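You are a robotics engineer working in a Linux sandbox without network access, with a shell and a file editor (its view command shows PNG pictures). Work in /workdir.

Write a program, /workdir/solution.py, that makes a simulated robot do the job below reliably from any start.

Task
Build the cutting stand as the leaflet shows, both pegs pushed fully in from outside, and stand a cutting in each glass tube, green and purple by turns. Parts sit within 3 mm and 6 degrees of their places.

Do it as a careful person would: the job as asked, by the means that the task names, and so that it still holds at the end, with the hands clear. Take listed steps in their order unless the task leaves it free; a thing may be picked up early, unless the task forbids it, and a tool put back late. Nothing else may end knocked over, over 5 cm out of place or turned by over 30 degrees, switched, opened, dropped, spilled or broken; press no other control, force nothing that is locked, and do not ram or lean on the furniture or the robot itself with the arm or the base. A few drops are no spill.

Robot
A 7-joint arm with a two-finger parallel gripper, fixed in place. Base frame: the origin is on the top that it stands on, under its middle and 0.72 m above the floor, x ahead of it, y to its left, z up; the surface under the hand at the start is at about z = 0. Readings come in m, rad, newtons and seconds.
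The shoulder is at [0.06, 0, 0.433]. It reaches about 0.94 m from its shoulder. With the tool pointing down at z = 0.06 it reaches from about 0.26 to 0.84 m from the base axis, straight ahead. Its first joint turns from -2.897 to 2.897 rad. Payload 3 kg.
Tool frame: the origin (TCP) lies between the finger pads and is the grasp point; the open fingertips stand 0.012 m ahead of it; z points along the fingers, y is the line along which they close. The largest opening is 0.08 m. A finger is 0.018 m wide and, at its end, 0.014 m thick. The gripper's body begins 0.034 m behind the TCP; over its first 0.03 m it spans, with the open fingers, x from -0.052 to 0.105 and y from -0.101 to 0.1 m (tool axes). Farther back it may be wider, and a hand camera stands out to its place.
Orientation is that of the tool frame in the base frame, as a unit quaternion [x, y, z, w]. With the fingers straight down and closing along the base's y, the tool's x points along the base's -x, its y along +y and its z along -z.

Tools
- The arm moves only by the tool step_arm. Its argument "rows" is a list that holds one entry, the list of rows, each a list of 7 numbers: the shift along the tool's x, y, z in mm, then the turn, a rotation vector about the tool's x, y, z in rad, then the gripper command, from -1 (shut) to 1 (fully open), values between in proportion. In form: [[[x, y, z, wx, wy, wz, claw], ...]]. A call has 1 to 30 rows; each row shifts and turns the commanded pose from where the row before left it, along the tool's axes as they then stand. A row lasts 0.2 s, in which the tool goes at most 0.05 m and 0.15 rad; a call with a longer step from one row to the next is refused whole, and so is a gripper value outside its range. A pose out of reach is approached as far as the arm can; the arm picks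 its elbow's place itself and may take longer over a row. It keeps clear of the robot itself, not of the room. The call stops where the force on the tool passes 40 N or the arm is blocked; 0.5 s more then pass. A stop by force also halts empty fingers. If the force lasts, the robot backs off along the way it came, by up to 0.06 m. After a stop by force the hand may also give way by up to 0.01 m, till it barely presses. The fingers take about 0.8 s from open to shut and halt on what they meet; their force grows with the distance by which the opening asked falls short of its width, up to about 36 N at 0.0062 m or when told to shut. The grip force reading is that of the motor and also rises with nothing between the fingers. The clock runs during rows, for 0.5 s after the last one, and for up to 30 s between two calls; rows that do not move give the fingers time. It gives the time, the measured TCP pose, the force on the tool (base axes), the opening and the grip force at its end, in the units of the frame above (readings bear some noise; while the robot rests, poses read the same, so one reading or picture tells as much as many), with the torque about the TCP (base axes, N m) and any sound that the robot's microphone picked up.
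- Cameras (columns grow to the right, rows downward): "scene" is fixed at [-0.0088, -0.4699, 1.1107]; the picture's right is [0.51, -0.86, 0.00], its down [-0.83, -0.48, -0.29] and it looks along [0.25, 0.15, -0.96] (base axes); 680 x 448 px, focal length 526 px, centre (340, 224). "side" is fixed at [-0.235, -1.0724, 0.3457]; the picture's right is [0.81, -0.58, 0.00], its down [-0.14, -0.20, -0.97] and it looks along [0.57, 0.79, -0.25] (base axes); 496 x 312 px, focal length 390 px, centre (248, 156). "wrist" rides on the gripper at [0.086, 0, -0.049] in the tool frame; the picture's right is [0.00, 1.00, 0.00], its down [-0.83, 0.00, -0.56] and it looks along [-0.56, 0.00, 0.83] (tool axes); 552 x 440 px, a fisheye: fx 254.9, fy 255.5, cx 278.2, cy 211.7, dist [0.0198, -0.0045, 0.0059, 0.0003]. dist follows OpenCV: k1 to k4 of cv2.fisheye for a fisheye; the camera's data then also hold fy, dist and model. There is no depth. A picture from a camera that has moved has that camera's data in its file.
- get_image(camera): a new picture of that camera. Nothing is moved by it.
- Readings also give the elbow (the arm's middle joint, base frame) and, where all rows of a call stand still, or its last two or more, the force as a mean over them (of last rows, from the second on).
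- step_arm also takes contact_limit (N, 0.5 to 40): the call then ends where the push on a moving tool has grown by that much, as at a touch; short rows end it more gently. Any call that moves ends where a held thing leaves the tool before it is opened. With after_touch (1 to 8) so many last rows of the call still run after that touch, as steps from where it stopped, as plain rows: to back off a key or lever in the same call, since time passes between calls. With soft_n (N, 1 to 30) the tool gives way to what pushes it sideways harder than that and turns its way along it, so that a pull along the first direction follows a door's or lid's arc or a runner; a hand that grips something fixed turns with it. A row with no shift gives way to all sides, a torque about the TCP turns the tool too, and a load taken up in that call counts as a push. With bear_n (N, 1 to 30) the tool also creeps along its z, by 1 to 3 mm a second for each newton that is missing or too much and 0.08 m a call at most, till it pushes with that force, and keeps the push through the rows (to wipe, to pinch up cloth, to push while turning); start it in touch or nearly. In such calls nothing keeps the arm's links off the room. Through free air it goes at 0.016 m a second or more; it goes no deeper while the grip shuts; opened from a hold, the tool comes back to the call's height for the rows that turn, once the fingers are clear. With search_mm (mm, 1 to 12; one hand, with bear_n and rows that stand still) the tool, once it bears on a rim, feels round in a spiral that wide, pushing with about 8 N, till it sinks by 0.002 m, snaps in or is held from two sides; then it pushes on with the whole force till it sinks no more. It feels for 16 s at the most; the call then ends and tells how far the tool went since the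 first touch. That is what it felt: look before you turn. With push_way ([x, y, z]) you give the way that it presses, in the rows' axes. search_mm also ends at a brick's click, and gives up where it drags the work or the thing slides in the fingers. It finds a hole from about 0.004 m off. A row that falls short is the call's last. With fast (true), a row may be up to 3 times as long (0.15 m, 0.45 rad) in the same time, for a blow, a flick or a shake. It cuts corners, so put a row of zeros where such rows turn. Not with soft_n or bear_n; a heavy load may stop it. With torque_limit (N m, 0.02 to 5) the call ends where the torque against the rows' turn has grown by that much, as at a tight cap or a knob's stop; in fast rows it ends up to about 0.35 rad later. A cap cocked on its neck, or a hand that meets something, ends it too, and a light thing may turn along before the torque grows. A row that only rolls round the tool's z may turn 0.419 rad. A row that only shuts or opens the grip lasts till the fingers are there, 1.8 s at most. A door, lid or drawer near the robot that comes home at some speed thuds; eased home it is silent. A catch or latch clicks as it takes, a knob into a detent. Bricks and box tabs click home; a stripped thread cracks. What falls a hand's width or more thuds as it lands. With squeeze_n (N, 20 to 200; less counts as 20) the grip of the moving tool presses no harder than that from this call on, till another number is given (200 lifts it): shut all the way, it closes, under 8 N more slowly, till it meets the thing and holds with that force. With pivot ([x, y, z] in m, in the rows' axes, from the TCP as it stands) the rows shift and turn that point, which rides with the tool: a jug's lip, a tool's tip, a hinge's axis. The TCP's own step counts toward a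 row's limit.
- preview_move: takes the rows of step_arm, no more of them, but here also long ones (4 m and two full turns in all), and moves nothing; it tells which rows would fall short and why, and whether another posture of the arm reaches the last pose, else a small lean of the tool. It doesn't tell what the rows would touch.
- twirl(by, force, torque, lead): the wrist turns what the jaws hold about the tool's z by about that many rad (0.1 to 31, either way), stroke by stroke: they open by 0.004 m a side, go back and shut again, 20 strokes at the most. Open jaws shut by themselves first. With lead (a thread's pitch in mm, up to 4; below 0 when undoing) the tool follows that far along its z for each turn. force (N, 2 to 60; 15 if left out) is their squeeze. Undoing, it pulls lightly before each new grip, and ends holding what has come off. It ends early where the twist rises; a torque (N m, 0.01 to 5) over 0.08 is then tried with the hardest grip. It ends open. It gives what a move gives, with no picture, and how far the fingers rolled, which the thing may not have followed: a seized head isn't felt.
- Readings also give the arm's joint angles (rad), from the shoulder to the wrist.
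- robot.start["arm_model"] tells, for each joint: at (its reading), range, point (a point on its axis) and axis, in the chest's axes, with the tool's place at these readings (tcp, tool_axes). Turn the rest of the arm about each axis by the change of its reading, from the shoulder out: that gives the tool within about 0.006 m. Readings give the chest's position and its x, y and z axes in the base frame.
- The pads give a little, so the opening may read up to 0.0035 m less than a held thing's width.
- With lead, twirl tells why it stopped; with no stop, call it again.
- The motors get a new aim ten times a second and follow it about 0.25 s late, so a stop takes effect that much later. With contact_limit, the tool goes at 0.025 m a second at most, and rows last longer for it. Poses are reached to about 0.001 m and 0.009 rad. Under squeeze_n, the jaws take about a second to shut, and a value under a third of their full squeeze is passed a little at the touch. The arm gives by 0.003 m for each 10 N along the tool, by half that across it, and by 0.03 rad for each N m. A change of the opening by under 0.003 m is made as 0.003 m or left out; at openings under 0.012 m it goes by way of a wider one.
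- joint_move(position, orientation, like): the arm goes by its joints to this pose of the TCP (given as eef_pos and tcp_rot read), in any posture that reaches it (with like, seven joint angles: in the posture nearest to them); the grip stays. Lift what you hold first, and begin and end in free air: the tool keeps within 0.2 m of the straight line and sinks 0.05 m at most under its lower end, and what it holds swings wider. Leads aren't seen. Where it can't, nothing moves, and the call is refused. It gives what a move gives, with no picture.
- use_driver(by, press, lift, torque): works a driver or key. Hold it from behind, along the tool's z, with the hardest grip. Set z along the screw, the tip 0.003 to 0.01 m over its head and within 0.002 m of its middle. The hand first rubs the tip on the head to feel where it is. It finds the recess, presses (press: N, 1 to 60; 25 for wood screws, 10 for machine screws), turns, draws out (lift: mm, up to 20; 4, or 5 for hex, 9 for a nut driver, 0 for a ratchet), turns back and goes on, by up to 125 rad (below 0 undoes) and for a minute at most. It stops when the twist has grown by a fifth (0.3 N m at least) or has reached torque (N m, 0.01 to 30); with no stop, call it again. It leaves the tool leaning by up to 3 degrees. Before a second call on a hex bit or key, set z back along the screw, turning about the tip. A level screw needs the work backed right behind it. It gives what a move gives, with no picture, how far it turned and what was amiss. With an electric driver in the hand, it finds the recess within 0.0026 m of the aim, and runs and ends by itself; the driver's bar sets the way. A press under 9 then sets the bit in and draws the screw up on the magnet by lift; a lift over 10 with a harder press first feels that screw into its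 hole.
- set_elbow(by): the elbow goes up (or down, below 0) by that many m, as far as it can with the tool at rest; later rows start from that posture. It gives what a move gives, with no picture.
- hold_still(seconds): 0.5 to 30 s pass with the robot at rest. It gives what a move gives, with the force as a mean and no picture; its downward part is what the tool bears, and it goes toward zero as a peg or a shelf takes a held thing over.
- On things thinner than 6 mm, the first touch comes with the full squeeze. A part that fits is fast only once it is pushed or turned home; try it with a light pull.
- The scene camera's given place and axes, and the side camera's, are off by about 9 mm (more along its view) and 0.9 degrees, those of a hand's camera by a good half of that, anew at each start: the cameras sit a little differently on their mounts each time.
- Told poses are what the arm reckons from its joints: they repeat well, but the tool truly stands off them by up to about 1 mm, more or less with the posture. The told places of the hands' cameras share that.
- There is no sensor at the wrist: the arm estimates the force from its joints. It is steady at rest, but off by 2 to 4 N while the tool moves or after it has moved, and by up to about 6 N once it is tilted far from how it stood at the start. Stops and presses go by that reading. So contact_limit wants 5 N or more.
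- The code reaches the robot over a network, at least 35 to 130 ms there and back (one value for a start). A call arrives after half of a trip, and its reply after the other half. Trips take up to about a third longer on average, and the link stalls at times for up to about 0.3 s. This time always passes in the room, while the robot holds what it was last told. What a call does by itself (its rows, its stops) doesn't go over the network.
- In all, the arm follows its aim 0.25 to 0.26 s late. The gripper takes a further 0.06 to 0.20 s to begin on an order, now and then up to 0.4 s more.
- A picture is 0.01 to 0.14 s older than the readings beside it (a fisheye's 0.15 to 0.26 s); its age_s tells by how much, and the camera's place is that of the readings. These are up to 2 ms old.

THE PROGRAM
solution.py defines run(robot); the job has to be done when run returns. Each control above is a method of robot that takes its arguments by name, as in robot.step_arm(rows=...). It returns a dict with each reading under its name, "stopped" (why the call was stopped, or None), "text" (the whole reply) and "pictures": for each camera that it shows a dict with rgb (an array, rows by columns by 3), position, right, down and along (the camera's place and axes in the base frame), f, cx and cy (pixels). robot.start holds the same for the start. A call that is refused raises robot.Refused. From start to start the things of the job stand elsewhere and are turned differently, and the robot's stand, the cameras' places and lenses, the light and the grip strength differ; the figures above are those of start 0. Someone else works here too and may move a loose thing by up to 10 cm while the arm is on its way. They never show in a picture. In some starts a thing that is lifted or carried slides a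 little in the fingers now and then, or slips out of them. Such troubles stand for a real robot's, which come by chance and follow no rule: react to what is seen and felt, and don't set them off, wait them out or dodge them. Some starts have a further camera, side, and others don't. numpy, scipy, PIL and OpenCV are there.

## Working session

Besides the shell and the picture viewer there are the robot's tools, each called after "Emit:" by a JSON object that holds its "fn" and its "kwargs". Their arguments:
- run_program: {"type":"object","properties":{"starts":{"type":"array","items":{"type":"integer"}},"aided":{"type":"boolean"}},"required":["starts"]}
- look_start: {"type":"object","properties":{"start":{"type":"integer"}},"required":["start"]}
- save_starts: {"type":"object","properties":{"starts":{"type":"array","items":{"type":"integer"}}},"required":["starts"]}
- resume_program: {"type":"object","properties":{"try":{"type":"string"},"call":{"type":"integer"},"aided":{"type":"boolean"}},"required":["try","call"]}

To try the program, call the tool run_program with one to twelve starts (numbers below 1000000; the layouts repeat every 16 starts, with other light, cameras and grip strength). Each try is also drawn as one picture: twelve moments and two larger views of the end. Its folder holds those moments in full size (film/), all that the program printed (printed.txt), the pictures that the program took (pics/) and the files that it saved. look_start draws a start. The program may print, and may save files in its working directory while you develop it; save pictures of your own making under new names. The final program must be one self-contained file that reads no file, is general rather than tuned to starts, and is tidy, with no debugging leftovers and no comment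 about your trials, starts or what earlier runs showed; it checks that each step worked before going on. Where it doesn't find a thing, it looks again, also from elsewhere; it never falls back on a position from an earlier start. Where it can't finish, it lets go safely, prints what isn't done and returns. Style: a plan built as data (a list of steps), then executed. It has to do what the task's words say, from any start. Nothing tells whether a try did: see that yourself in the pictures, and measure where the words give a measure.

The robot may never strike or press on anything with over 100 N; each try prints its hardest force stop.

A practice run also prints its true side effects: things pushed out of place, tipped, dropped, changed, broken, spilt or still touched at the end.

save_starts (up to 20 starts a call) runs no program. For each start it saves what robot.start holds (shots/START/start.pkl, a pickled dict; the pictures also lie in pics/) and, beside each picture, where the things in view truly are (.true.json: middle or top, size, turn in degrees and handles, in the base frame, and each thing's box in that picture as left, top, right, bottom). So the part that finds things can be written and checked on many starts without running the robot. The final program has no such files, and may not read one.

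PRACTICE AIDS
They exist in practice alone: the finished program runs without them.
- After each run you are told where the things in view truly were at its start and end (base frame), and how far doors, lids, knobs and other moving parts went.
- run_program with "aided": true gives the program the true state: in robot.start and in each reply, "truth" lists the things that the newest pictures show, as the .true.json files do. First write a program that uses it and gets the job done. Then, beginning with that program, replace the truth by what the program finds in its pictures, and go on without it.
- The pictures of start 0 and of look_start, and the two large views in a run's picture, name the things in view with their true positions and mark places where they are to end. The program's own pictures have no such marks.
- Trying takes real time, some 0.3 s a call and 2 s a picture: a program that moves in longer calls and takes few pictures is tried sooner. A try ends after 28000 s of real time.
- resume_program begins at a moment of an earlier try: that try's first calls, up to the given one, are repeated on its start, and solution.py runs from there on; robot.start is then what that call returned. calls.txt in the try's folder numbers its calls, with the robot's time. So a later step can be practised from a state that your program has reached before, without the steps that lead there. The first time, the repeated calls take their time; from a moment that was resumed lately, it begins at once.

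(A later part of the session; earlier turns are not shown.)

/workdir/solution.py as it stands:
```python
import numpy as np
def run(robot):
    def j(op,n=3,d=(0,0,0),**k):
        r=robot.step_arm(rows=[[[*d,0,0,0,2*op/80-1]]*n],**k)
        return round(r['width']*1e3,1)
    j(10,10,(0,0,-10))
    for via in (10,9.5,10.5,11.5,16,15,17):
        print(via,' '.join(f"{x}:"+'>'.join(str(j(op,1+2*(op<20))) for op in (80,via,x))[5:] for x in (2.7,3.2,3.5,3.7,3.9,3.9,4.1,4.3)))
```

```bash
cd /workdir && ls && wc -l src/* && cat build.sh && cat src/30_reach*
```

```text
ba0.py
ba1.py
build.sh
cal0.npy
cal7.npy
dev.py
devtail.py
dims.py
dims2.py
dims3.py
e1.py
ed.py
empty.py
fit7.pkl
head_x.py
kin.py
lg.sh
lib0.py
mkres.py
ov.py
pics
py
restore.py
runs
scenecal.pkl
sheet.py
shots
sol_035.py
solution.py
src
src_008
src_018
src_024
src_028
src_031
src_035
start0
states8.pkl
syn1.txt
t1.py
t10.py
t11.py
t12.py
t13.py
t14.py
t15.py
t16.py
t17.py
t18.py
t19.py
t2.py
t20.py
t21.py
t22.py
t23.py
t24.py
t25.py
t26.py
t27.py
t28.py
t29.py
t3.py
t30.py
t31.py
t32.py
t33.py
t34.py
t35.py
t36.py
t37.py
t38.py
t39.py
t4.py
t40.py
t41.py
t42.py
t43.py
t44.py
t45.py
t46.py
t47.py
t48.py
t49.py
t5.py
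t50.py
t51.py
t52.py
t53.py
t54.py
t55.py
t56.py
t57.py
t58.py
t59.py
t6.py
t60.py
t61.py
t62.py
t63.py
t64.py
t65.py
t66.py
t67.py
t68.py
t69.py
t7.py
t70.py
t71.py
t72.py
t73.py
t74.py
t75.py
t76.py
t8.py
t9.py
top.py
util.py
v
x1.py
x2.py
x3.py
x4.py
x43.py
x5.py
x6.py
x7.py
xp.py
xq.py
xr.py
xs.py
   100 src/00_head.py
   301 src/10_shapes.py
   313 src/20_vision.py
   168 src/25_plants.py
   295 src/30_reach.py
   117 src/40_arm.py
   135 src/50_grips.py
   219 src/55_plan.py
   155 src/60_loosen.py
   342 src/70_bench.py
   404 src/75_work.py
   261 src/80_job.py
    72 src/90_run.py
  2882 total
#!/bin/bash
cd /workdir
if [ "$1" = final ]; then cat src/*.py | grep -v '# dev$' > solution.py; else cat src/*.py devtail.py > solution.py; fi
[ -n "$2" ] && cat $2 >> solution.py
python -c "import ast;ast.parse(open('solution.py').read())" && wc -l solution.py


# ---------------------------------------------------------------- the arm's geometry

SHOULDER = np.array([0.06, 0.0, 0.433])
UPPER_ARM, FOREARM = np.array([0.0825, 0, 0.316]), np.array([-0.0825, 0, 0.384])
WRIST_OFFSET, HAND_LENGTH = 0.088, 0.207
Q_LOW = np.array([-2.862, -1.727, -2.862, 0.105, -2.862, -0.575, -3.647])
Q_HIGH = np.array([2.862, 1.727, 2.862, 3.036, 2.862, 3.124, 2.076])
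# Balls that cover the links: link, place in its axes, radius (mm).
BALLS = np.array([
    [0, 0, 0, -170, 62], [0, 0, -25, -100, 66], [0, 0, -62, -30, 66], [0, 0, -66, 0, 64],
    [1, 0, 66, 0, 64], [1, 0, 62, 30, 66], [1, 0, 25, 100, 66], [1, 0, 0, 160, 62],
    [2, -82, 0, -100, 62], [2, -50, 25, -55, 64], [2, 0, 56, 0, 58],
    [3, 0, -56, 0, 58], [3, -50, -25, 55, 64], [3, -82, 0, 100, 62],
    [4, 0, 0, -235, 60], [4, 0, 42, -185, 54], [4, 0, 76, -135, 40], [4, 0, 84, -85, 40], [4, 0, 76, -40, 46],
    [4, 0, 70, 0, 54],
    [5, 0, 5, 0, 56], [5, -44, 0, -5, 58], [5, -88, 0, -10, 54], [5, -88, 0, 40, 50]])
BALL_LINK, BALL_AT, BALL_RADIUS = BALLS[:, 0], BALLS[:, 1:4] * MM, BALLS[:, 4] * MM


def about(axis, angle):
    """Rotation matrices about one of the three axes."""
    R = np.zeros(np.shape(angle) + (3, 3))
    i, j = (axis + 1) % 3, (axis + 2) % 3
    R[..., axis, axis] = 1
    R[..., i, i] = R[..., j, j] = np.cos(angle)
    R[..., j, i], R[..., i, j] = np.sin(angle), -np.sin(angle)
    return R


def wrap(angle, middle=0.0):
    return (angle - middle + np.pi) % (2 * np.pi) - np.pi + middle


def forward(q):
    """The tool's pose and the middles of the balls, for a stack of postures."""
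    turns = [about(2, q[..., 0])]
    for joint in range(1, 7):
        turns.append(turns[-1] @ about(1 if joint % 2 else 2, q[..., joint]))
    elbow = SHOULDER + turns[2] @ UPPER_ARM
    wrist = elbow + turns[3] @ FOREARM
    tool = pose(wrist - WRIST_OFFSET * turns[5][..., 0] + HAND_LENGTH * turns[6][..., 2])
    tool[..., :3, :3] = turns[6]
    origins = [SHOULDER, SHOULDER, elbow, elbow, wrist, wrist]
    return tool, np.stack([origins[link] + turns[link] @ at for link, at in zip(BALL_LINK, BALL_AT)], -2)


def postures(T, last=np.linspace(Q_LOW[6] + 0.02, Q_HIGH[6] - 0.02, 100)):
    """The postures that reach a pose of the tool, at these angles of the last joint."""
    R6 = T[:3, :3] @ about(2, -last)
    span = T[:3, 3] - HAND_LENGTH * T[:3, 2] + WRIST_OFFSET * R6[..., 0] - SHOULDER
    a, b = np.linalg.norm(UPPER_ARM), np.linalg.norm(FOREARM)
    straight = np.arctan2(UPPER_ARM[0], UPPER_ARM[2]) - np.arctan2(FOREARM[0], FOREARM[2])
    found = []
    with np.errstate(invalid="ignore"):
        q4 = straight + np.arccos(((span ** 2).sum(-1) - a * a - b * b) / (2 * a * b))
        span4 = UPPER_ARM @ about(1, q4) + FOREARM
        span6 = np.einsum("nji,nj->ni", R6, span)
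        swing = np.arccos(span4[:, 2] / np.hypot(span6[:, 0], span6[:, 2]))
        for side in (1, -1):
            q6 = wrap(np.arctan2(-span6[:, 0], span6[:, 2]) + side * swing, 1.27)
            span5 = np.einsum("nij,nj->ni", about(1, q6), span6)
            q5 = wrap(np.arctan2(span4[:, 1], span4[:, 0]) - np.arctan2(span5[:, 1], span5[:, 0]))
            R3 = R6 @ about(1, -q6) @ about(2, -q5) @ about(1, -q4)
            for lean in (1, -1):
                q1 = np.arctan2(lean * R3[:, 1, 2], lean * R3[:, 0, 2])
                q3 = np.arctan2(lean * R3[:, 2, 1], -lean * R3[:, 2, 0])
                found.append(np.stack([q1, lean * np.arccos(R3[:, 2, 2].clip(-1, 1)), q3, q4, q5, q6, last], -1))
        q = np.concatenate(found)
        return q[((q > Q_LOW) & (q < Q_HIGH)).all(-1)]


def strain(q):
    """How awkward postures are: near a joint's limit, stretched out, or twisted away from elbow-up."""
    spare = np.minimum(q - Q_LOW, Q_HIGH - q)
    spare[..., 3] = np.minimum(3 * (Q_HIGH[3] - q[..., 3]), q[..., 3] - 0.6)
    return (8 * (np.maximum(0.4 - spare, 0) ** 2).sum(-1) + 0.25 * q[..., 2] ** 2 + 0.12 * q[..., 4] ** 2
            + 0.4 * np.maximum(np.abs(q[..., 0]) - 2.0, 0))


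def follow(q, poses):
    """The posture q and those that follow it along these poses; None where the arm can't go on smoothly."""
    path = [q]
    for T in poses:
        options = postures(T, q[6] + np.linspace(-0.5, 0.5, 41))
        jump = np.linalg.norm(options - q, axis=-1)
        if not len(options) or jump.min() > 0.9:
            return None
        q = options[np.argmin(jump + 0.3 * strain(options))]
        path.append(q)


def spare_reach(poses):
    """By how much poses are within reach, by a quick test that passes all that the arm can reach, and some more."""
    span = poses[..., :3, 3] - HAND_LENGTH * poses[..., :3, 2] - SHOULDER
    along = (span * poses[..., :3, 2]).sum(-1)
    across = np.sqrt(np.maximum((span ** 2).sum(-1) - along ** 2, 0))
    return np.minimum(0.718 - np.hypot(along, across - WRIST_OFFSET), np.hypot(along, across + WRIST_OFFSET) - 0.22)


def line_up(corners, shift=0.012, turn=0.1):
    """Poses close together along the straight ways from each of these poses to the next."""
    poses = [corners[0][None]]
    for A, B in zip(corners, corners[1:]):
        distance, angle = gap(A, B)
        count = int(np.ceil(max(distance / shift, angle / turn, 1e-6)))
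        poses.append(blend(A, B, np.arange(1, count + 1) / count))
    return np.concatenate(poses)


# ---------------------------------------------------------------- free room

FAR = 0.03      # gaps are measured up to this
ARM_MARGIN, SWING_MARGIN = 0.012, 0.025
LEAST_GAP = {"mounting": 3.0, "leaflet": 4.0, "counter": 8.0, "cutting": -9.0}     # mm; leaves may be brushed


def placed(poses, shape):
    """Middles, axes and half sizes of a shape's blocks at each of these poses."""
    blocks = np.array(shape.blocks)
    middle = np.einsum("kij,mj->kmi", poses[:, :3, :3], blocks[:, :3]) + poses[:, None, :3, 3]
    return (middle.reshape(-1, 3), np.repeat(poses[:, :3, :3], len(blocks), 0), np.tile(blocks[:, 3:], (len(poses), 1)))


def block_gaps(a, b):
    """At least how far blocks are apart, pair by pair, by their separating axes."""
    (middle_a, axes_a, half_a), (middle_b, axes_b, half_b) = a, b
    R = axes_a.transpose(0, 2, 1) @ axes_b
    t = np.einsum("nki,nk->ni", axes_a, middle_b - middle_a)
    size, i, j = np.abs(R), [1, 2, 0], [2, 0, 1]
    faces_a = np.abs(t) - half_a - np.einsum("nij,nj->ni", size, half_b)
    faces_b = np.abs(np.einsum("nij,ni->nj", R, t)) - half_b - np.einsum("nij,ni->nj", size, half_a)
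    crossed = (np.abs(t[:, j, None] * R[:, i] - t[:, i, None] * R[:, j])
               - half_a[:, i, None] * size[:, j] - half_a[:, j, None] * size[:, i]
               - half_b[:, None, i] * size[:, :, j] - half_b[:, None, j] * size[:, :, i])
    sine = np.sqrt(np.maximum(1 - R ** 2, 1e-9))
    crossed = np.where(sine > 0.05, crossed / sine, -1).reshape(-1, 9)
    return np.hstack([faces_a, faces_b, crossed]).max(1)


def ball_gaps(middles, radii, blocks):
    """Gaps between balls (..., balls, 3) and blocks, as (..., balls, blocks)."""
    centre, axes, half = blocks
    off = np.abs(np.einsum("...nk,nki->...ni", middles[..., None, :] - centre, axes)) - half
    return np.linalg.norm(np.maximum(off, 0), axis=-1) - radii[:, None]


class Room:
    """The blocks of these bodies, to be kept clear of."""

    def __init__(self, bodies):
        parts = [placed(body.at()[None], body.shape) for body in bodies]
        self.blocks = tuple(np.concatenate(column) for column in zip(*parts))
        self.extent = np.einsum("nij,nj->ni", np.abs(self.blocks[1]), self.blocks[2])
        self.kinds = np.array([body.kind for body in bodies for _ in body.shape.blocks])
        self.least = np.array([LEAST_GAP.get(kind, 0.7) * MM for kind in self.kinds])

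    def gaps(self, poses, shape, far=FAR):
        """For a shape at each of these poses, the gap to each block of the room, up to far."""
        middle, axes, half = placed(poses, shape)
        extent = np.einsum("nij,nj->ni", np.abs(axes), half) + far
        near = np.ones((len(middle), len(self.extent)), bool)
        for axis in range(3):
            near &= np.abs(middle[:, axis, None] - self.blocks[0][:, axis]) < extent[:, axis, None] + self.extent[:, axis]
        mine, theirs = np.nonzero(near)
        gaps = np.full(near.shape, far)
        gaps[mine, theirs] = block_gaps((middle[mine], axes[mine], half[mine]), [c[theirs] for c in self.blocks])
        return gaps.reshape(len(poses), -1, len(self.extent)).min(1).clip(None, far)

    def tightness(self, poses, shape, exempt=None):
        """A cost for each pose that grows as the shape comes near to blocks, and is infinite where it's too near.

        exempt gives for each block a gap that is accepted as it is.
        """
        chunks = np.array_split(poses, len(poses) // 800 + 1)
        gaps = np.concatenate([self.gaps(chunk, shape, 0.016) for chunk in chunks if len(chunk)] or [self.least[None][:0]])
        if exempt is not None:
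            gaps[gaps >= exempt] = FAR
        cost = np.where(self.kinds == "cutting", 0.5 - gaps / 0.008, 1 - (gaps - self.least) / 0.007).clip(0) ** 2
        return np.where((gaps < self.least).any(1), np.inf, cost.sum(1))

    def gap(self, poses, shape):
        return self.gaps(poses, shape).min(1)

    def arm_gap(self, q, loads):
        """For a stack of postures, the least gap round the arm's links: to the room, to each other and to the loads.

        loads lists the shapes that go with the tool, each with its pose in the tool's axes.
        """
        tool, balls = forward(q)
        column, inner, outer, wrist = BALL_LINK <= 1, BALL_LINK <= 2, BALL_LINK >= 2, BALL_LINK >= 4
        apart = np.linalg.norm(balls[:, column, None] - balls[:, None, wrist], axis=-1)
        least = (apart - BALL_RADIUS[column, None] - BALL_RADIUS[wrist]).min((1, 2)) + 0.01
        tall = self.blocks[0][:, 2] + self.extent[:, 2] > balls[:, outer, 2].min() - BALL_RADIUS.max() - FAR
        gaps = ball_gaps(balls[:, outer], BALL_RADIUS[outer], [c[tall] for c in self.blocks])
        least = np.minimum(least, gaps.min((1, 2), initial=FAR))
        for shape, T in loads:
            back = inv(tool @ T)
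            local = np.einsum("kij,knj->kni", back[:, :3, :3], balls[:, inner]) + back[:, None, :3, 3]
            least = np.minimum(least, ball_gaps(local, BALL_RADIUS[inner], placed(np.eye(4)[None], shape)).min((1, 2)))
        return least

    def load_gap(self, tools, loads):
        return np.min([self.gap(tools @ T, shape) for shape, T in loads], 0)

    def posture_gap(self, q, loads):
        return np.minimum(self.load_gap(forward(q)[0], loads), self.arm_gap(q, loads))

    def posture_path(self, corners, loads, near=None):
        """The easiest postures along these poses of the tool that keep clear, with their cost; or (inf, None)."""
        options = postures(corners[0])
        cost = strain(options) + (0 if near is None else 0.12 * np.abs(options - near).sum(-1))
        options, cost = options[np.argsort(cost)], np.sort(cost)
        poses = line_up(corners, 0.05, 0.3)[1:]
        for _ in range(6):
            if not len(options):
                break
            if self.arm_gap(options[:1], loads)[0] > ARM_MARGIN:
                path = follow(options[0], poses)
                if path is not None and self.arm_gap(path, loads).min() > ARM_MARGIN:
                    return cost[0] - strain(path[0]) + strain(path).max(), path
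            other = np.abs(options - options[0]).max(-1) > 0.5
            options, cost = options[other], cost[other]
        return np.inf, None

    def swing_clear(self, a, b, loads):
        """Whether the arm can go straight by its joints from one posture to another."""
        q = np.linspace(a, b, int(np.abs(b - a).max() / 0.035) + 3)
        places = forward(q)[0][:, :3, 3]
        share = np.clip((places - places[0]) @ unit(places[-1] - places[0]), 0, np.linalg.norm(places[-1] - places[0]))
        stray = np.linalg.norm(places - places[0] - share[:, None] * unit(places[-1] - places[0]), axis=-1)
        if stray.max() > 0.17 or places[:, 2].min() < places[[0, -1], 2].min() - 0.035:
            return False
        gaps, gone = self.posture_gap(q, loads), np.abs(q - a).max(-1)
        leeway = np.minimum(gaps[0] + 0.05 * gone, gaps[-1] + 0.05 * gone[::-1]) - 0.002
        return bool((gaps >= np.minimum(SWING_MARGIN, leeway)).all())

    def exits(self, q, loads):
        """Postures in freer air, near and far, that the tool reaches from this one on a straight line."""
        tool, found = forward(q)[0], []
        ways = [EZ, -tool[:3, 2]] + [unit(up * EZ + heading(turn * DEG)) for up in (2, 0.6) for turn in range(0, 360, 45)]
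        lines = pose(np.arange(27)[:, None] * 0.01 * np.array(ways)[:, None]) @ tool
        gaps = self.load_gap(lines.reshape(-1, 4, 4), loads).reshape(len(ways), -1)
        for length in (6, 15, 26):
            least = gaps[:, :length + 1].min(1)
            cost = np.array(ways) @ -EZ - 150 * gaps[:, length] - 60 * least
            for index in np.argsort(cost):
                path = follow(q, lines[index, length % 5 + 5:length + 1:5]) if least[index] > min(gaps[0, 0] - MM, 0.005) else None
                if path is not None and self.arm_gap(path[1:], loads).min() > ARM_MARGIN:
                    found.append(path[-1])
                    break
        return found

    def shortest(self, first, stops, last, loads, barred):
        """The shortest way by these stops from the first of the first postures to the last of the last; or None."""
        nodes, queue, reached = [*first, *stops, *last], [(0.0, 0, 0, False, [])], set()
        while queue:
            length, i, j, straight, legs = heapq.heappop(queue)
            if j in reached or any(np.abs(np.array([nodes[i], nodes[j]]) - leg).max() < 0.1 for leg in barred if j):
                continue
            if j and not straight and not self.swing_clear(nodes[i], nodes[j], loads):
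                continue
            reached.add(j)
            if j == len(nodes) - 1:
                return [(nodes[k], straight) for k, straight in legs]
            for k in set(range(len(nodes))) - reached:
                tight = j == 0 and k < len(first) or k == len(nodes) - 1 and j >= len(nodes) - len(last)
                for straight in {False, tight}:
                    cost = np.abs(nodes[k] - nodes[j]).max() * (1 + 4 * straight) + 0.5 + 2 * straight
                    heapq.heappush(queue, (length + cost, j, k, straight, legs + [(k, straight)]))
        return None

    def route(self, start, goal, loads, barred):
        """A short way from one posture to another that has none of the barred legs; None if there is none.

        Each leg is a posture, and whether it takes a careful straight move of the tool, as in a tight spot.
        """
        legs = self.shortest([start], [], [goal], loads, barred)
        if legs:
            return legs
        first, last = [start] + self.exits(start, loads), self.exits(goal, loads) + [goal]
        hubs = [np.array([np.arctan2(*(forward(q)[0][:3, 3] - SHOULDER)[1::-1]).clip(-2.6, 2.6), -0.2, 0, 2.15, 0, 1.19, q[6]])
                for q in (start, goal)]
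        known, draw = np.array(first + hubs + last), np.random.default_rng(len(barred))
        stops = np.array(hubs + [(a + b) / 2 for a in first[-2:] for b in last[-3:-1]])
        for count in (0, 80, 400):
            a, b = known[draw.integers(len(known), size=(2, count))]
            more = a + draw.uniform(size=(count, 1)) ** 2 * (b - a) + draw.normal(scale=0.3, size=(count, 7))
            stops = np.concatenate([stops, more.clip(Q_LOW + 0.1, Q_HIGH - 0.1)])
            legs = self.shortest(first, stops[self.posture_gap(stops, loads) >= SWING_MARGIN], last, loads, barred)
            if legs:
                return legs
        return None
```

```bash
cd /workdir && cat src/70_bench* && cat t24.py
```

```text
# ---------------------------------------------------------------- what stands where

FLAT = spread([8, 8, 0.8], [0.25, 0.25, 4])     # a thing that lies on the table, its place roughly known
MOUNT_SPREAD = spread([5, 5, 9], 0.8)
GOOD_MATCH = 0.74
CUTTINGS = {"green": 3, "purple": 2}
BOARD_AREA = ((-190, 190), (-40, 300), 20)      # mm; where the cuttings are looked for first
# The ways in which a kind of part may rest on a level surface.
RESTS = {"end": [spot(0, 0, TENON), spot(0, 0, 5.9) @ pose(turn=np.pi / 2 * EY)], "rail": [spot(0, 0, RAIL_THICK / 2)],
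         "peg": [spot(0, 0, 6.9)], "tube": [np.eye(4), spot(0, 0, TUBE_RADIUS) @ pose(turn=np.pi / 2 * EY)]}


def in_axes(T, wide):
    """A spread, as seen from the axes T."""
    return np.sqrt(wide.reshape(2, 3) ** 2 @ T[:3, :3] ** 2).ravel()


def middle_of(body):
    return placed(body.at()[None], body.shape)[0].mean(0)


class Bench:
    """The things on the table as far as they are known, and ways to look at them and to get about among them."""

    def __init__(self, arm):
        self.arm = arm
        self.table, self.mounting = Body("table", table_shape()), Body("mounting", mounting_shape())
        self.bodies = [self.table, self.mounting]
        self.board, self.tray = Body("board", board_shape()), Body("tray", tray_shape())
        self.base, self.leaflet = Body("base", base_shape()), Body("leaflet", leaflet_shape())
        self.parts = [Body("lower rail", rail_shape(40.6), spot(0, 0, 20), self.tray, "rail"),
                      Body("top rail", rail_shape(28.8), spot(0, 87, 20), self.tray, "rail")]
        self.parts += [Body("end", end_shape(), spot(x, -90, 26, 90), self.tray) for x in (5, 85)]
        self.parts += [Body("peg", peg_shape(), spot(x, -92.5, 15, 90), self.tray) for x in (-112, -67)]
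        self.parts += [Body("tube", tube_shape(), spot(x, 0, SHEET), self.board) for x in RACK_HOLES]
        self.counter = Body("counter", counter_shape(), parent=self.board)
        self.rests = {self.board: np.eye(4), self.tray: np.eye(4), self.base: spot(0, 0, BASE_TOP), self.leaflet: LEAFLET_LEAN}
        self.sightings = []
        self.tried = []         # poses of the tool at which taking a part has failed
        self.haunts = {}        # for each lost thing, a block round the place where it may be

    def group(self, body):
        """A body with all that ride on it."""
        return [body] + [b for b in self.parts if b is not body and body in b.chain()]

    def held(self):
        return [body for body in self.bodies if body.parent is self.arm.hand]

    def room(self, without=()):
        return Room([body for body in self.bodies if body.parent is not self.arm.hand and body not in without])

    def loads(self):
        return [(self.arm.hand.shape, np.eye(4))] + [(body.shape, body.T) for body in self.held()]

    def air(self):
        """The room for quick moves: it also spares the places where lost things may be."""
        return Room([body for body in self.bodies if body.parent is not self.arm.hand] + list(self.haunts.values()))

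    def go(self, q):
        """Takes the arm to a posture through free air."""
        arm, barred = self.arm, []
        for _ in range(6):
            route = self.air().route(arm.q, q, self.loads(), barred)
            if route is None:
                break
            for stop, straight in route:
                start = arm.q
                if not (arm.glide([forward(stop)[0]], touch=12) if straight else arm.swing(stop)):
                    break
            else:
                return
            if arm.stopped and self.held() and arm.width < arm.opening + 0.0007:
                raise Trouble("the part in the hand was lost on the way")
            if arm.stopped:
                arm.glide([forward((arm.q + start) / 2)[0]], touch=15)
                raise Trouble("the arm met something on its way")
            barred.append(np.array([start, stop]))
        raise Trouble("no free way for the arm")

    def vantage(self, points, distance, taken=(), floor=0.0, steep=1.0, facing=None, stem=None):
        """A posture from which the hand's camera sees these points, from another side than the views taken.

        floor is the tool's least height; facing is the normal of a plane that shouldn't be seen edge-on; stem is the
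        direction of a line that is best seen square-on.
        """
        centre, lens = points.mean(0), self.arm.first["wrist"]
        sides = [EZ] + [np.cos(up * DEG) * heading(round_ * DEG) + np.sin(up * DEG) * EZ
                        for up in (75, 60, 45, 30) for round_ in range(0, 360, 30)]
        options = list(itertools.product(sides, (1, 0.75, 1.35), np.arange(8) * 45 * DEG))
        side, scale, roll = (np.array(column) for column in zip(*options))
        cameras = np.array([frame(centre + s * k * distance, -s, np.cross(s, EX + 0.01 * EY)) for s, k, _ in options])
        tools = cameras @ turned(roll) @ inv(CAMERA)
        cost = 2 * np.abs(np.log(scale)) + steep * np.arccos(side[:, 2]) ** 2
        if facing is not None:
            cost += 5 * (np.abs(side @ facing) < 0.24)
        for view in taken:
            cost += 3 * np.exp((side @ unit(view.eye - centre) - 1) / 0.12) + 0.3 * tools[:, :3, 0] @ view.tool[:3, 0]
        if stem is not None:
            cost += 4 * (side @ stem) ** 2
            for view in taken:
                cost += 4 * (unit(np.cross(side, stem)) @ unit(np.cross(view.eye - centre, stem))) ** 4
        room, loads = self.air(), self.loads()
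        able = np.nonzero((spare_reach(tools) > 0) & (tools[:, 2, 3] > floor))[0]
        able = able[room.load_gap(tools[able], loads) > SWING_MARGIN]
        least, best = np.inf, None
        for index in able[np.argsort(cost[able])][:260]:
            if cost[index] > least:
                break
            total = cost[index] + 6 * (1 - lens.imagined(tools[index]).shows(points, self.bodies).mean())
            if total < least:
                effort, path = room.posture_path([tools[index]], loads, self.arm.q)
                if total + 0.6 * effort < least:
                    least, best = total + 0.6 * effort, path[0]
        if best is None:
            raise Trouble("no place to look from")
        return best

    def look_at(self, points, *wishes, **more):
        self.go(self.vantage(points, *wishes, **more))
        return self.arm.look()

    @staticmethod
    def patch(T, x, y, z):
        """A grid of points in a body's axes, given by their ranges in mm."""
        return carry(T, np.array(list(itertools.product(np.linspace(*x, 5), np.linspace(*y, 4), [z]))) * MM)

    @staticmethod
    def outline(body):
        """Points on and just over a body."""
        corners = np.array(list(itertools.product((-1, 1), repeat=3)))
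        points = np.concatenate([block[:3] + corners * (block[3:] + MM) for block in body.shape.blocks])
        if body.kind == "cutting":
            points = np.concatenate([SPINE[::2], LEAVES[::4]])
        return carry(body.at(), points)

    # ------------------------------------------------------------ the first survey

    def spy(self, body, views, centre, reach, yaws, cell):
        """Looks for a large thing with its riders in each of the views, and notes where it shows in them."""
        members = [b for b in self.group(body) if b.kind not in ("peg", "tube", "cutting")]
        others = [b for b in self.bodies if b not in members]
        place, seen = body.T, False
        for view in views:
            best, sighting = GOOD_MATCH, None
            for T in [place] + [T for _, T in scan(members, [self.rests[body]], centre, reach, yaws, [view], cell, 3)]:
                if any(gap(T, b.T)[0] < 0.17 for b in (self.board, self.tray, self.base) if b in others):
                    continue
                body.T = T
                found = fit([view], [(body, T, spread(8, [1, 1, 4]))], others + members, (5, 3, 2))
                match = pooled({member: found[member] for member in members})
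                quality = match.share * match.count / (match.count + 0.04 * len(body.shape.points) + 1)
                if quality > best:
                    points = thinned(np.concatenate([view.edges(b, others + members)[:, 2] for b in members]), 16)
                    best, place = quality, self.levelled(body)
                    sighting = (view, body, carry(inv(body.T), points), view.project(points))
            if sighting:
                seen = True
                self.sightings.append(sighting)
        body.T = place
        return seen

    def levelled(self, body):
        """The pose in which a large thing would rest exactly."""
        T = turned(yaw_of(body.T)) @ self.rests[body]
        T[:2, 3] = body.T[:2, 3]
        return T

    def calibrate(self, views):
        """Sets the cameras' mounts and the large things' places so that they agree with the sightings and the views."""
        mounts = list(dict.fromkeys(view.mount for view, _, _, _ in self.sightings))
        large = {body: self.levelled(body) for body in self.rests}

        def misses(x):
            for mount, (shift, turn) in zip(mounts, x[3 * len(large):].reshape(-1, 2, 3) * MOUNT_SPREAD.reshape(2, 3)):
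                mount.T = pose(shift, turn)
            for (body, T), (dx, dy, yaw) in zip(large.items(), 0.03 * x.reshape(-1, 3)):
                body.T = turned(yaw) @ T
                body.T[:3, 3] = T[:3, 3] + [dx, dy, 0]
            return np.concatenate([(view.project(carry(body.T, points)) - pixels).ravel()
                                   for view, body, points, pixels in self.sightings] + [x])

        misses(least_squares(misses, np.zeros(3 * len(large) + 6 * len(mounts)), loss="soft_l1", max_nfev=40).x)
        free = [(b, self.levelled(b), spread(4, 1) if b is self.leaflet else FLAT) for b in large]
        return fit(views, free + [(mount, np.eye(4), MOUNT_SPREAD) for mount in mounts], self.bodies, (4, 3, 2, 2))

    def find_layout(self):
        """Finds the board, the tray, the base and the leaflet roughly, from high above."""
        arm, scene = self.arm, self.arm.first["scene"]
        middle = scene.on_level(scene.centre, 0)
        if arm.T[2, 3] < 0.35:
            arm.glide([moved(arm.T, (0.36 - arm.T[2, 3]) * EZ)], 0.1)
        ceiling = Body("unknown", Shape(opaque=False).solid([-2000, -2000, 0], [2000, 2000, 290]))
        ceiling.T = frame(SHOULDER * [1, 1, 0], EZ, middle - SHOULDER) @ spot(2130, 0, 0)
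        self.bodies.append(ceiling)
        places = [middle + 0.25 * heading(angle * DEG) * (angle > 0) for angle in (0, 360, 120, 240, 60, 180, 300)]
        views, taken = [scene], []
        for place in places:
            taken.append(self.look_at(self.patch(pose(place), (-200, 200), (-200, 200), 0), 0.52, taken[-1:], 0.33, 3))
            views = views[len(taken) > 1:] + [taken[-1], arm.look("scene")]
            for body in (self.board, self.tray, self.base):
                if body not in self.bodies and self.spy(body, views, middle, 0.65, np.arange(120) * 3 * DEG, 0.004):
                    self.bodies += self.group(body)
            if self.board in self.bodies and self.leaflet not in self.bodies:
                behind, yaws = carry(self.board.T, [-0.28, 0.25, 0]), yaw_of(self.board.T) + steps(24, 2) * DEG
                if self.spy(self.leaflet, views + taken[:-1], behind, 0.26, yaws, 0.004):
                    self.bodies.append(self.leaflet)
            missing = [body.name for body in self.rests if body not in self.bodies]
            if not missing:
                self.bodies[self.bodies.index(ceiling)] = self.counter
                return taken
            views = views[:1] if len(taken) == 1 else []
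        raise Trouble("not found: " + ", ".join(missing))

    def survey(self):
        """Measures where everything stands, and with that how the cameras truly sit."""
        views = self.find_layout()
        tour = [(self.tray, ((-130, 130), (-110, 110), 25), 0.27, 2), (self.base, ((-135, 135), (-40, 40), 1), 0.26, 1),
                (self.board, BOARD_AREA, 0.36, 4)]
        for body, area, distance, count in tour:
            taken, facing = [], body.T[:3, 1] if body is self.board else None
            for _ in range(count):
                taken.append(self.look_at(self.patch(body.T, *area), distance, taken, 0.2, 1, facing))
                self.spy(body, taken[-1:], body.T[:3, 3], 0.13, yaw_of(body.T) + steps(30, 1.5) * DEG, 0.002)
            views += taken
        self.calibrate(views + [self.arm.look("scene")])
        self.counter.ride(None)
        if self.base.T[:2, 0] @ self.base.T[:2, 3] < 0:
            self.base.T = self.base.T @ turned(np.pi)
        self.find_plants(views[-5:])

    def find_plants(self, views):
        """Finds the cuttings on and around the board, with further views if some don't show in these."""
        centre, racked = carry(self.board.T, [0, 0.13, 0.05]), [self.board.T @ spot(x, 115, SHEET) for x in RACK_HOLES]
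        for colour, count in CUTTINGS.items():
            found = find_cuttings(colour, views, self.bodies, centre, 0.42, racked)
            for _ in range(3):
                if len(found) < count:
                    views = views + [self.look_at(self.patch(self.board.T, *BOARD_AREA), 0.4, views, 0.24, 0.5, self.board.T[:3, 1])]
                    found = max(find_cuttings(colour, views, self.bodies, centre, 0.42, racked), found, key=len)
            for cutting in found[:count]:
                self.bodies.append(cutting)
                x, y, _ = carry(inv(self.board.T), middle_of(cutting))
                cutting.ride(self.board if max(abs(x), abs(y - 0.065)) < 0.13 else None)
            self.parts += found[:count] + [Body(f"{colour} cutting", cutting_shape(), self.board.T, None, "cutting", colour)
                                           for _ in range(count - len(found))]

    # ------------------------------------------------------------ things that have moved

    def suspect(self, body, stray):
        """Keeps quick moves away from where a thing may be: up to stray (mm) from its last place."""
        axes = turned(yaw_of(body.at()))
        points = carry(inv(axes), np.concatenate([self.outline(member) for member in self.group(body)])) / MM
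        self.haunts[body] = Body("haunt", Shape().solid(points.min(0) - [stray, stray, 500], points.max(0) + [stray, stray, 0]), axes)

    def lose(self, body):
        """Notes that a thing isn't where it was thought to be."""
        if body.parent not in (self.tray, self.board):
            body.ride(None)
        gone = self.group(body)
        self.bodies = [other for other in self.bodies if other not in gone]

    def twin(self, body):
        """Whether a body stands in the place of another one of its kind."""
        return any(other.kind == body.kind and other is not body and np.linalg.norm(middle_of(other) - middle_of(body)) < 0.012
                   for other in self.bodies)

    def spy_part(self, part, views, centre, reach):
        """Looks for a rigid part in the views; tells whether it was found. A tube may have dropped into a hole."""
        last, bodies, glass = part.T, self.bodies + [part], part.kind == "tube"
        rests = [moved(rest, level * MM * EZ) for rest in RESTS[part.kind] for level in (0, SHEET, 15, BASE_TOP)]
        yaws = np.arange(0, 360, 3 if part.kind == "rail" else 7.5) * DEG
        holes = [self.board.T @ spot(x, 0, SHEET) for x in RACK_HOLES] + [self.base.T @ spot(x, 0, -CUP_DEPTH) for x in HOLES]
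        best, place = GOOD_MATCH - 0.12, None
        for T in [last] + holes * glass + [T for _, T in scan([part], rests, centre, reach, yaws, views, reach / 90, 12)]:
            part.T = T
            match = fit(views, [(part, T, in_axes(T, spread([3, 3, 4], 5)))], bodies, (6, 4, 3, 2, 2))[part]
            quality = match.share * match.count / (match.count + 0.06 * len(part.shape.points) + 2)
            if glass:
                buried = ball_gaps(middle_of(part)[None, None], np.zeros(1), self.room().blocks).min() < 0.002
                quality += np.clip(3 * veil(part, views, bodies) - 0.2, -0.4, 0.2) - buried
            note("  candidate", part.name, round(quality, 2), match, show(part.T))  # dev
            if quality > best and not self.twin(part):
                best, place = quality, part.T
        part.T = last if place is None else place
        for T in holes[:len(RACK_HOLES)] * (glass and place is not None):
            if np.linalg.norm(middle_of(part) - carry(T, TUBE_LENGTH / 2 * MM * EZ)) < 0.012:
                part.parent, part.T = self.board, inv(self.board.T) @ T
        return place is not None

    def spy_cutting(self, cutting, views, centre, reach):
        """Looks for a cutting in the views; tells whether it was found."""
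        last = cutting.T
        for found in find_cuttings(cutting.colour, views, self.bodies, centre, reach + 0.09, [last]):
            cutting.T = found.T
            if not self.twin(cutting):
                return True
        cutting.T = last
        return False

    def locate(self, body):
        """Looks for a thing where it was last, and then farther and farther from there; tells whether it was found."""
        last = middle_of(body) * [1, 1, 0]
        areas = [(last, 0.15), (last, 0.3)] + [(last + 0.33 * heading(angle * DEG), 0.2) for angle in range(0, 360, 60)]
        for centre, reach in areas[:2] if body in self.rests else areas:
            views, area = [], self.patch(pose(centre), (-800 * reach, 800 * reach), (-800 * reach, 800 * reach), 20)
            with contextlib.suppress(Trouble):
                for _ in range(4 if body.kind == "cutting" else 2):
                    views.append(self.look_at(area, 0.14 + 0.8 * reach, views, 0.2))
            if len(views) < 2:
                continue
            if body in self.rests:
                found = self.spy(body, views, centre, reach, yaw_of(body.T) + steps(88, 2) * DEG, 0.003)
            else:
                found = (self.spy_cutting if body.kind == "cutting" else self.spy_part)(body, views, centre, reach)
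            note("search", body.name, found, show(body.T))  # dev
            if found:
                return True
        return False

    def moved_along(self, part):
        """Looks whether the tray or the board that a lost part was on has moved; if not, the part counts as loose."""
        carrier, place, last = part.parent, part.T, part.parent.T
        part.ride(None)
        self.suspect(carrier, 60)
        self.locate(carrier)
        del self.haunts[carrier]
        distance, angle = gap(last, carrier.T)
        if distance > 0.005 or angle > 2.5 * DEG:
            part.parent, part.T = carrier, place
        else:
            carrier.T = last
        return part.parent is not None

    def search(self, body):
        """Tries to find a lost thing again; tells whether it was found."""
        found = body.parent and self.moved_along(body) or self.locate(body)
        if found:
            self.haunts.pop(body, None)
            self.bodies += self.group(body)
        return found
from dev import *
def bench_at(run,n):
    L,N=run_data(run); st=[x for x in N if x[0]<=n][-1][2]
    m=n
    while isinstance(L[m][2],str) or 'eef_pos' not in L[m][2]: m-=1
    class R: start=dict(L[m][2]); Refused=Trouble
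    R.start['pictures']=L[0][2]['pictures']
    arm=Arm(R); arm.first={c:View(p,arm.mounts[c],toolof(L[0][2]),.08) for c,p in L[0][2]['pictures'].items()}
    bench=Bench(arm); w=Builder(bench)
    for k,T in st['mounts'].items(): arm.mounts[k].T=T
    pool=[bench.board,bench.tray,bench.base,bench.leaflet,bench.counter]+bench.parts+bench.bodies
    by={'hand':arm.hand,'board':bench.board,'tray':bench.tray,'base':bench.base,None:None}
    every=[]; bench.bodies=[]
    for (name,kind,col,W,T,par),known in zip(st['bodies'],st['known']):
        c=[b for b in pool if b.name==name]
        if c: b=c[0]; pool.remove(b)
        else: b=Body(name,cutting_shape(),kind=kind,colour=col); bench.parts.append(b)
        b.T,b.parent=T,by[par]; every.append(b)
        if known: bench.bodies.append(b)
        if par=='hand': w.part=b
    arm.opening=st['opening']; w.anchor=st['anchor']; w.way_out=st['way_out']
    if st['grip']: w.grip=Grip(*st['grip'])
    for k,T in st['homes']: w.homes[every[k]]=T
    return w
if __name__=='__main__':
    w=bench_at('013_start4',574); b=w.bench; L,_=run_data('013_start4')
    for n in range(568,575): print(n,show(toolof(L[n][2])),np.array(L[n][2]['joint angles']),L[n][2]['stopped'])
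    q=np.array(L[569][2]['joint angles']); room=b.room(); loads=b.loads()
    print(show(forward(q)[0]), room.arm_gap(q[None],loads), room.load_gap(forward(q[None])[0],loads))
    step=PLAN[5][3]; put=w.plan_put(seat_of(step,'tube',b.base.T)); print(put.q, show(forward(put.q)[0]))
    print(room.arm_gap(put.q[None],loads), room.load_gap(forward(put.q[None])[0],loads))
    print(list(itertools.islice(room.routes(q,put.q,loads),2)))
```

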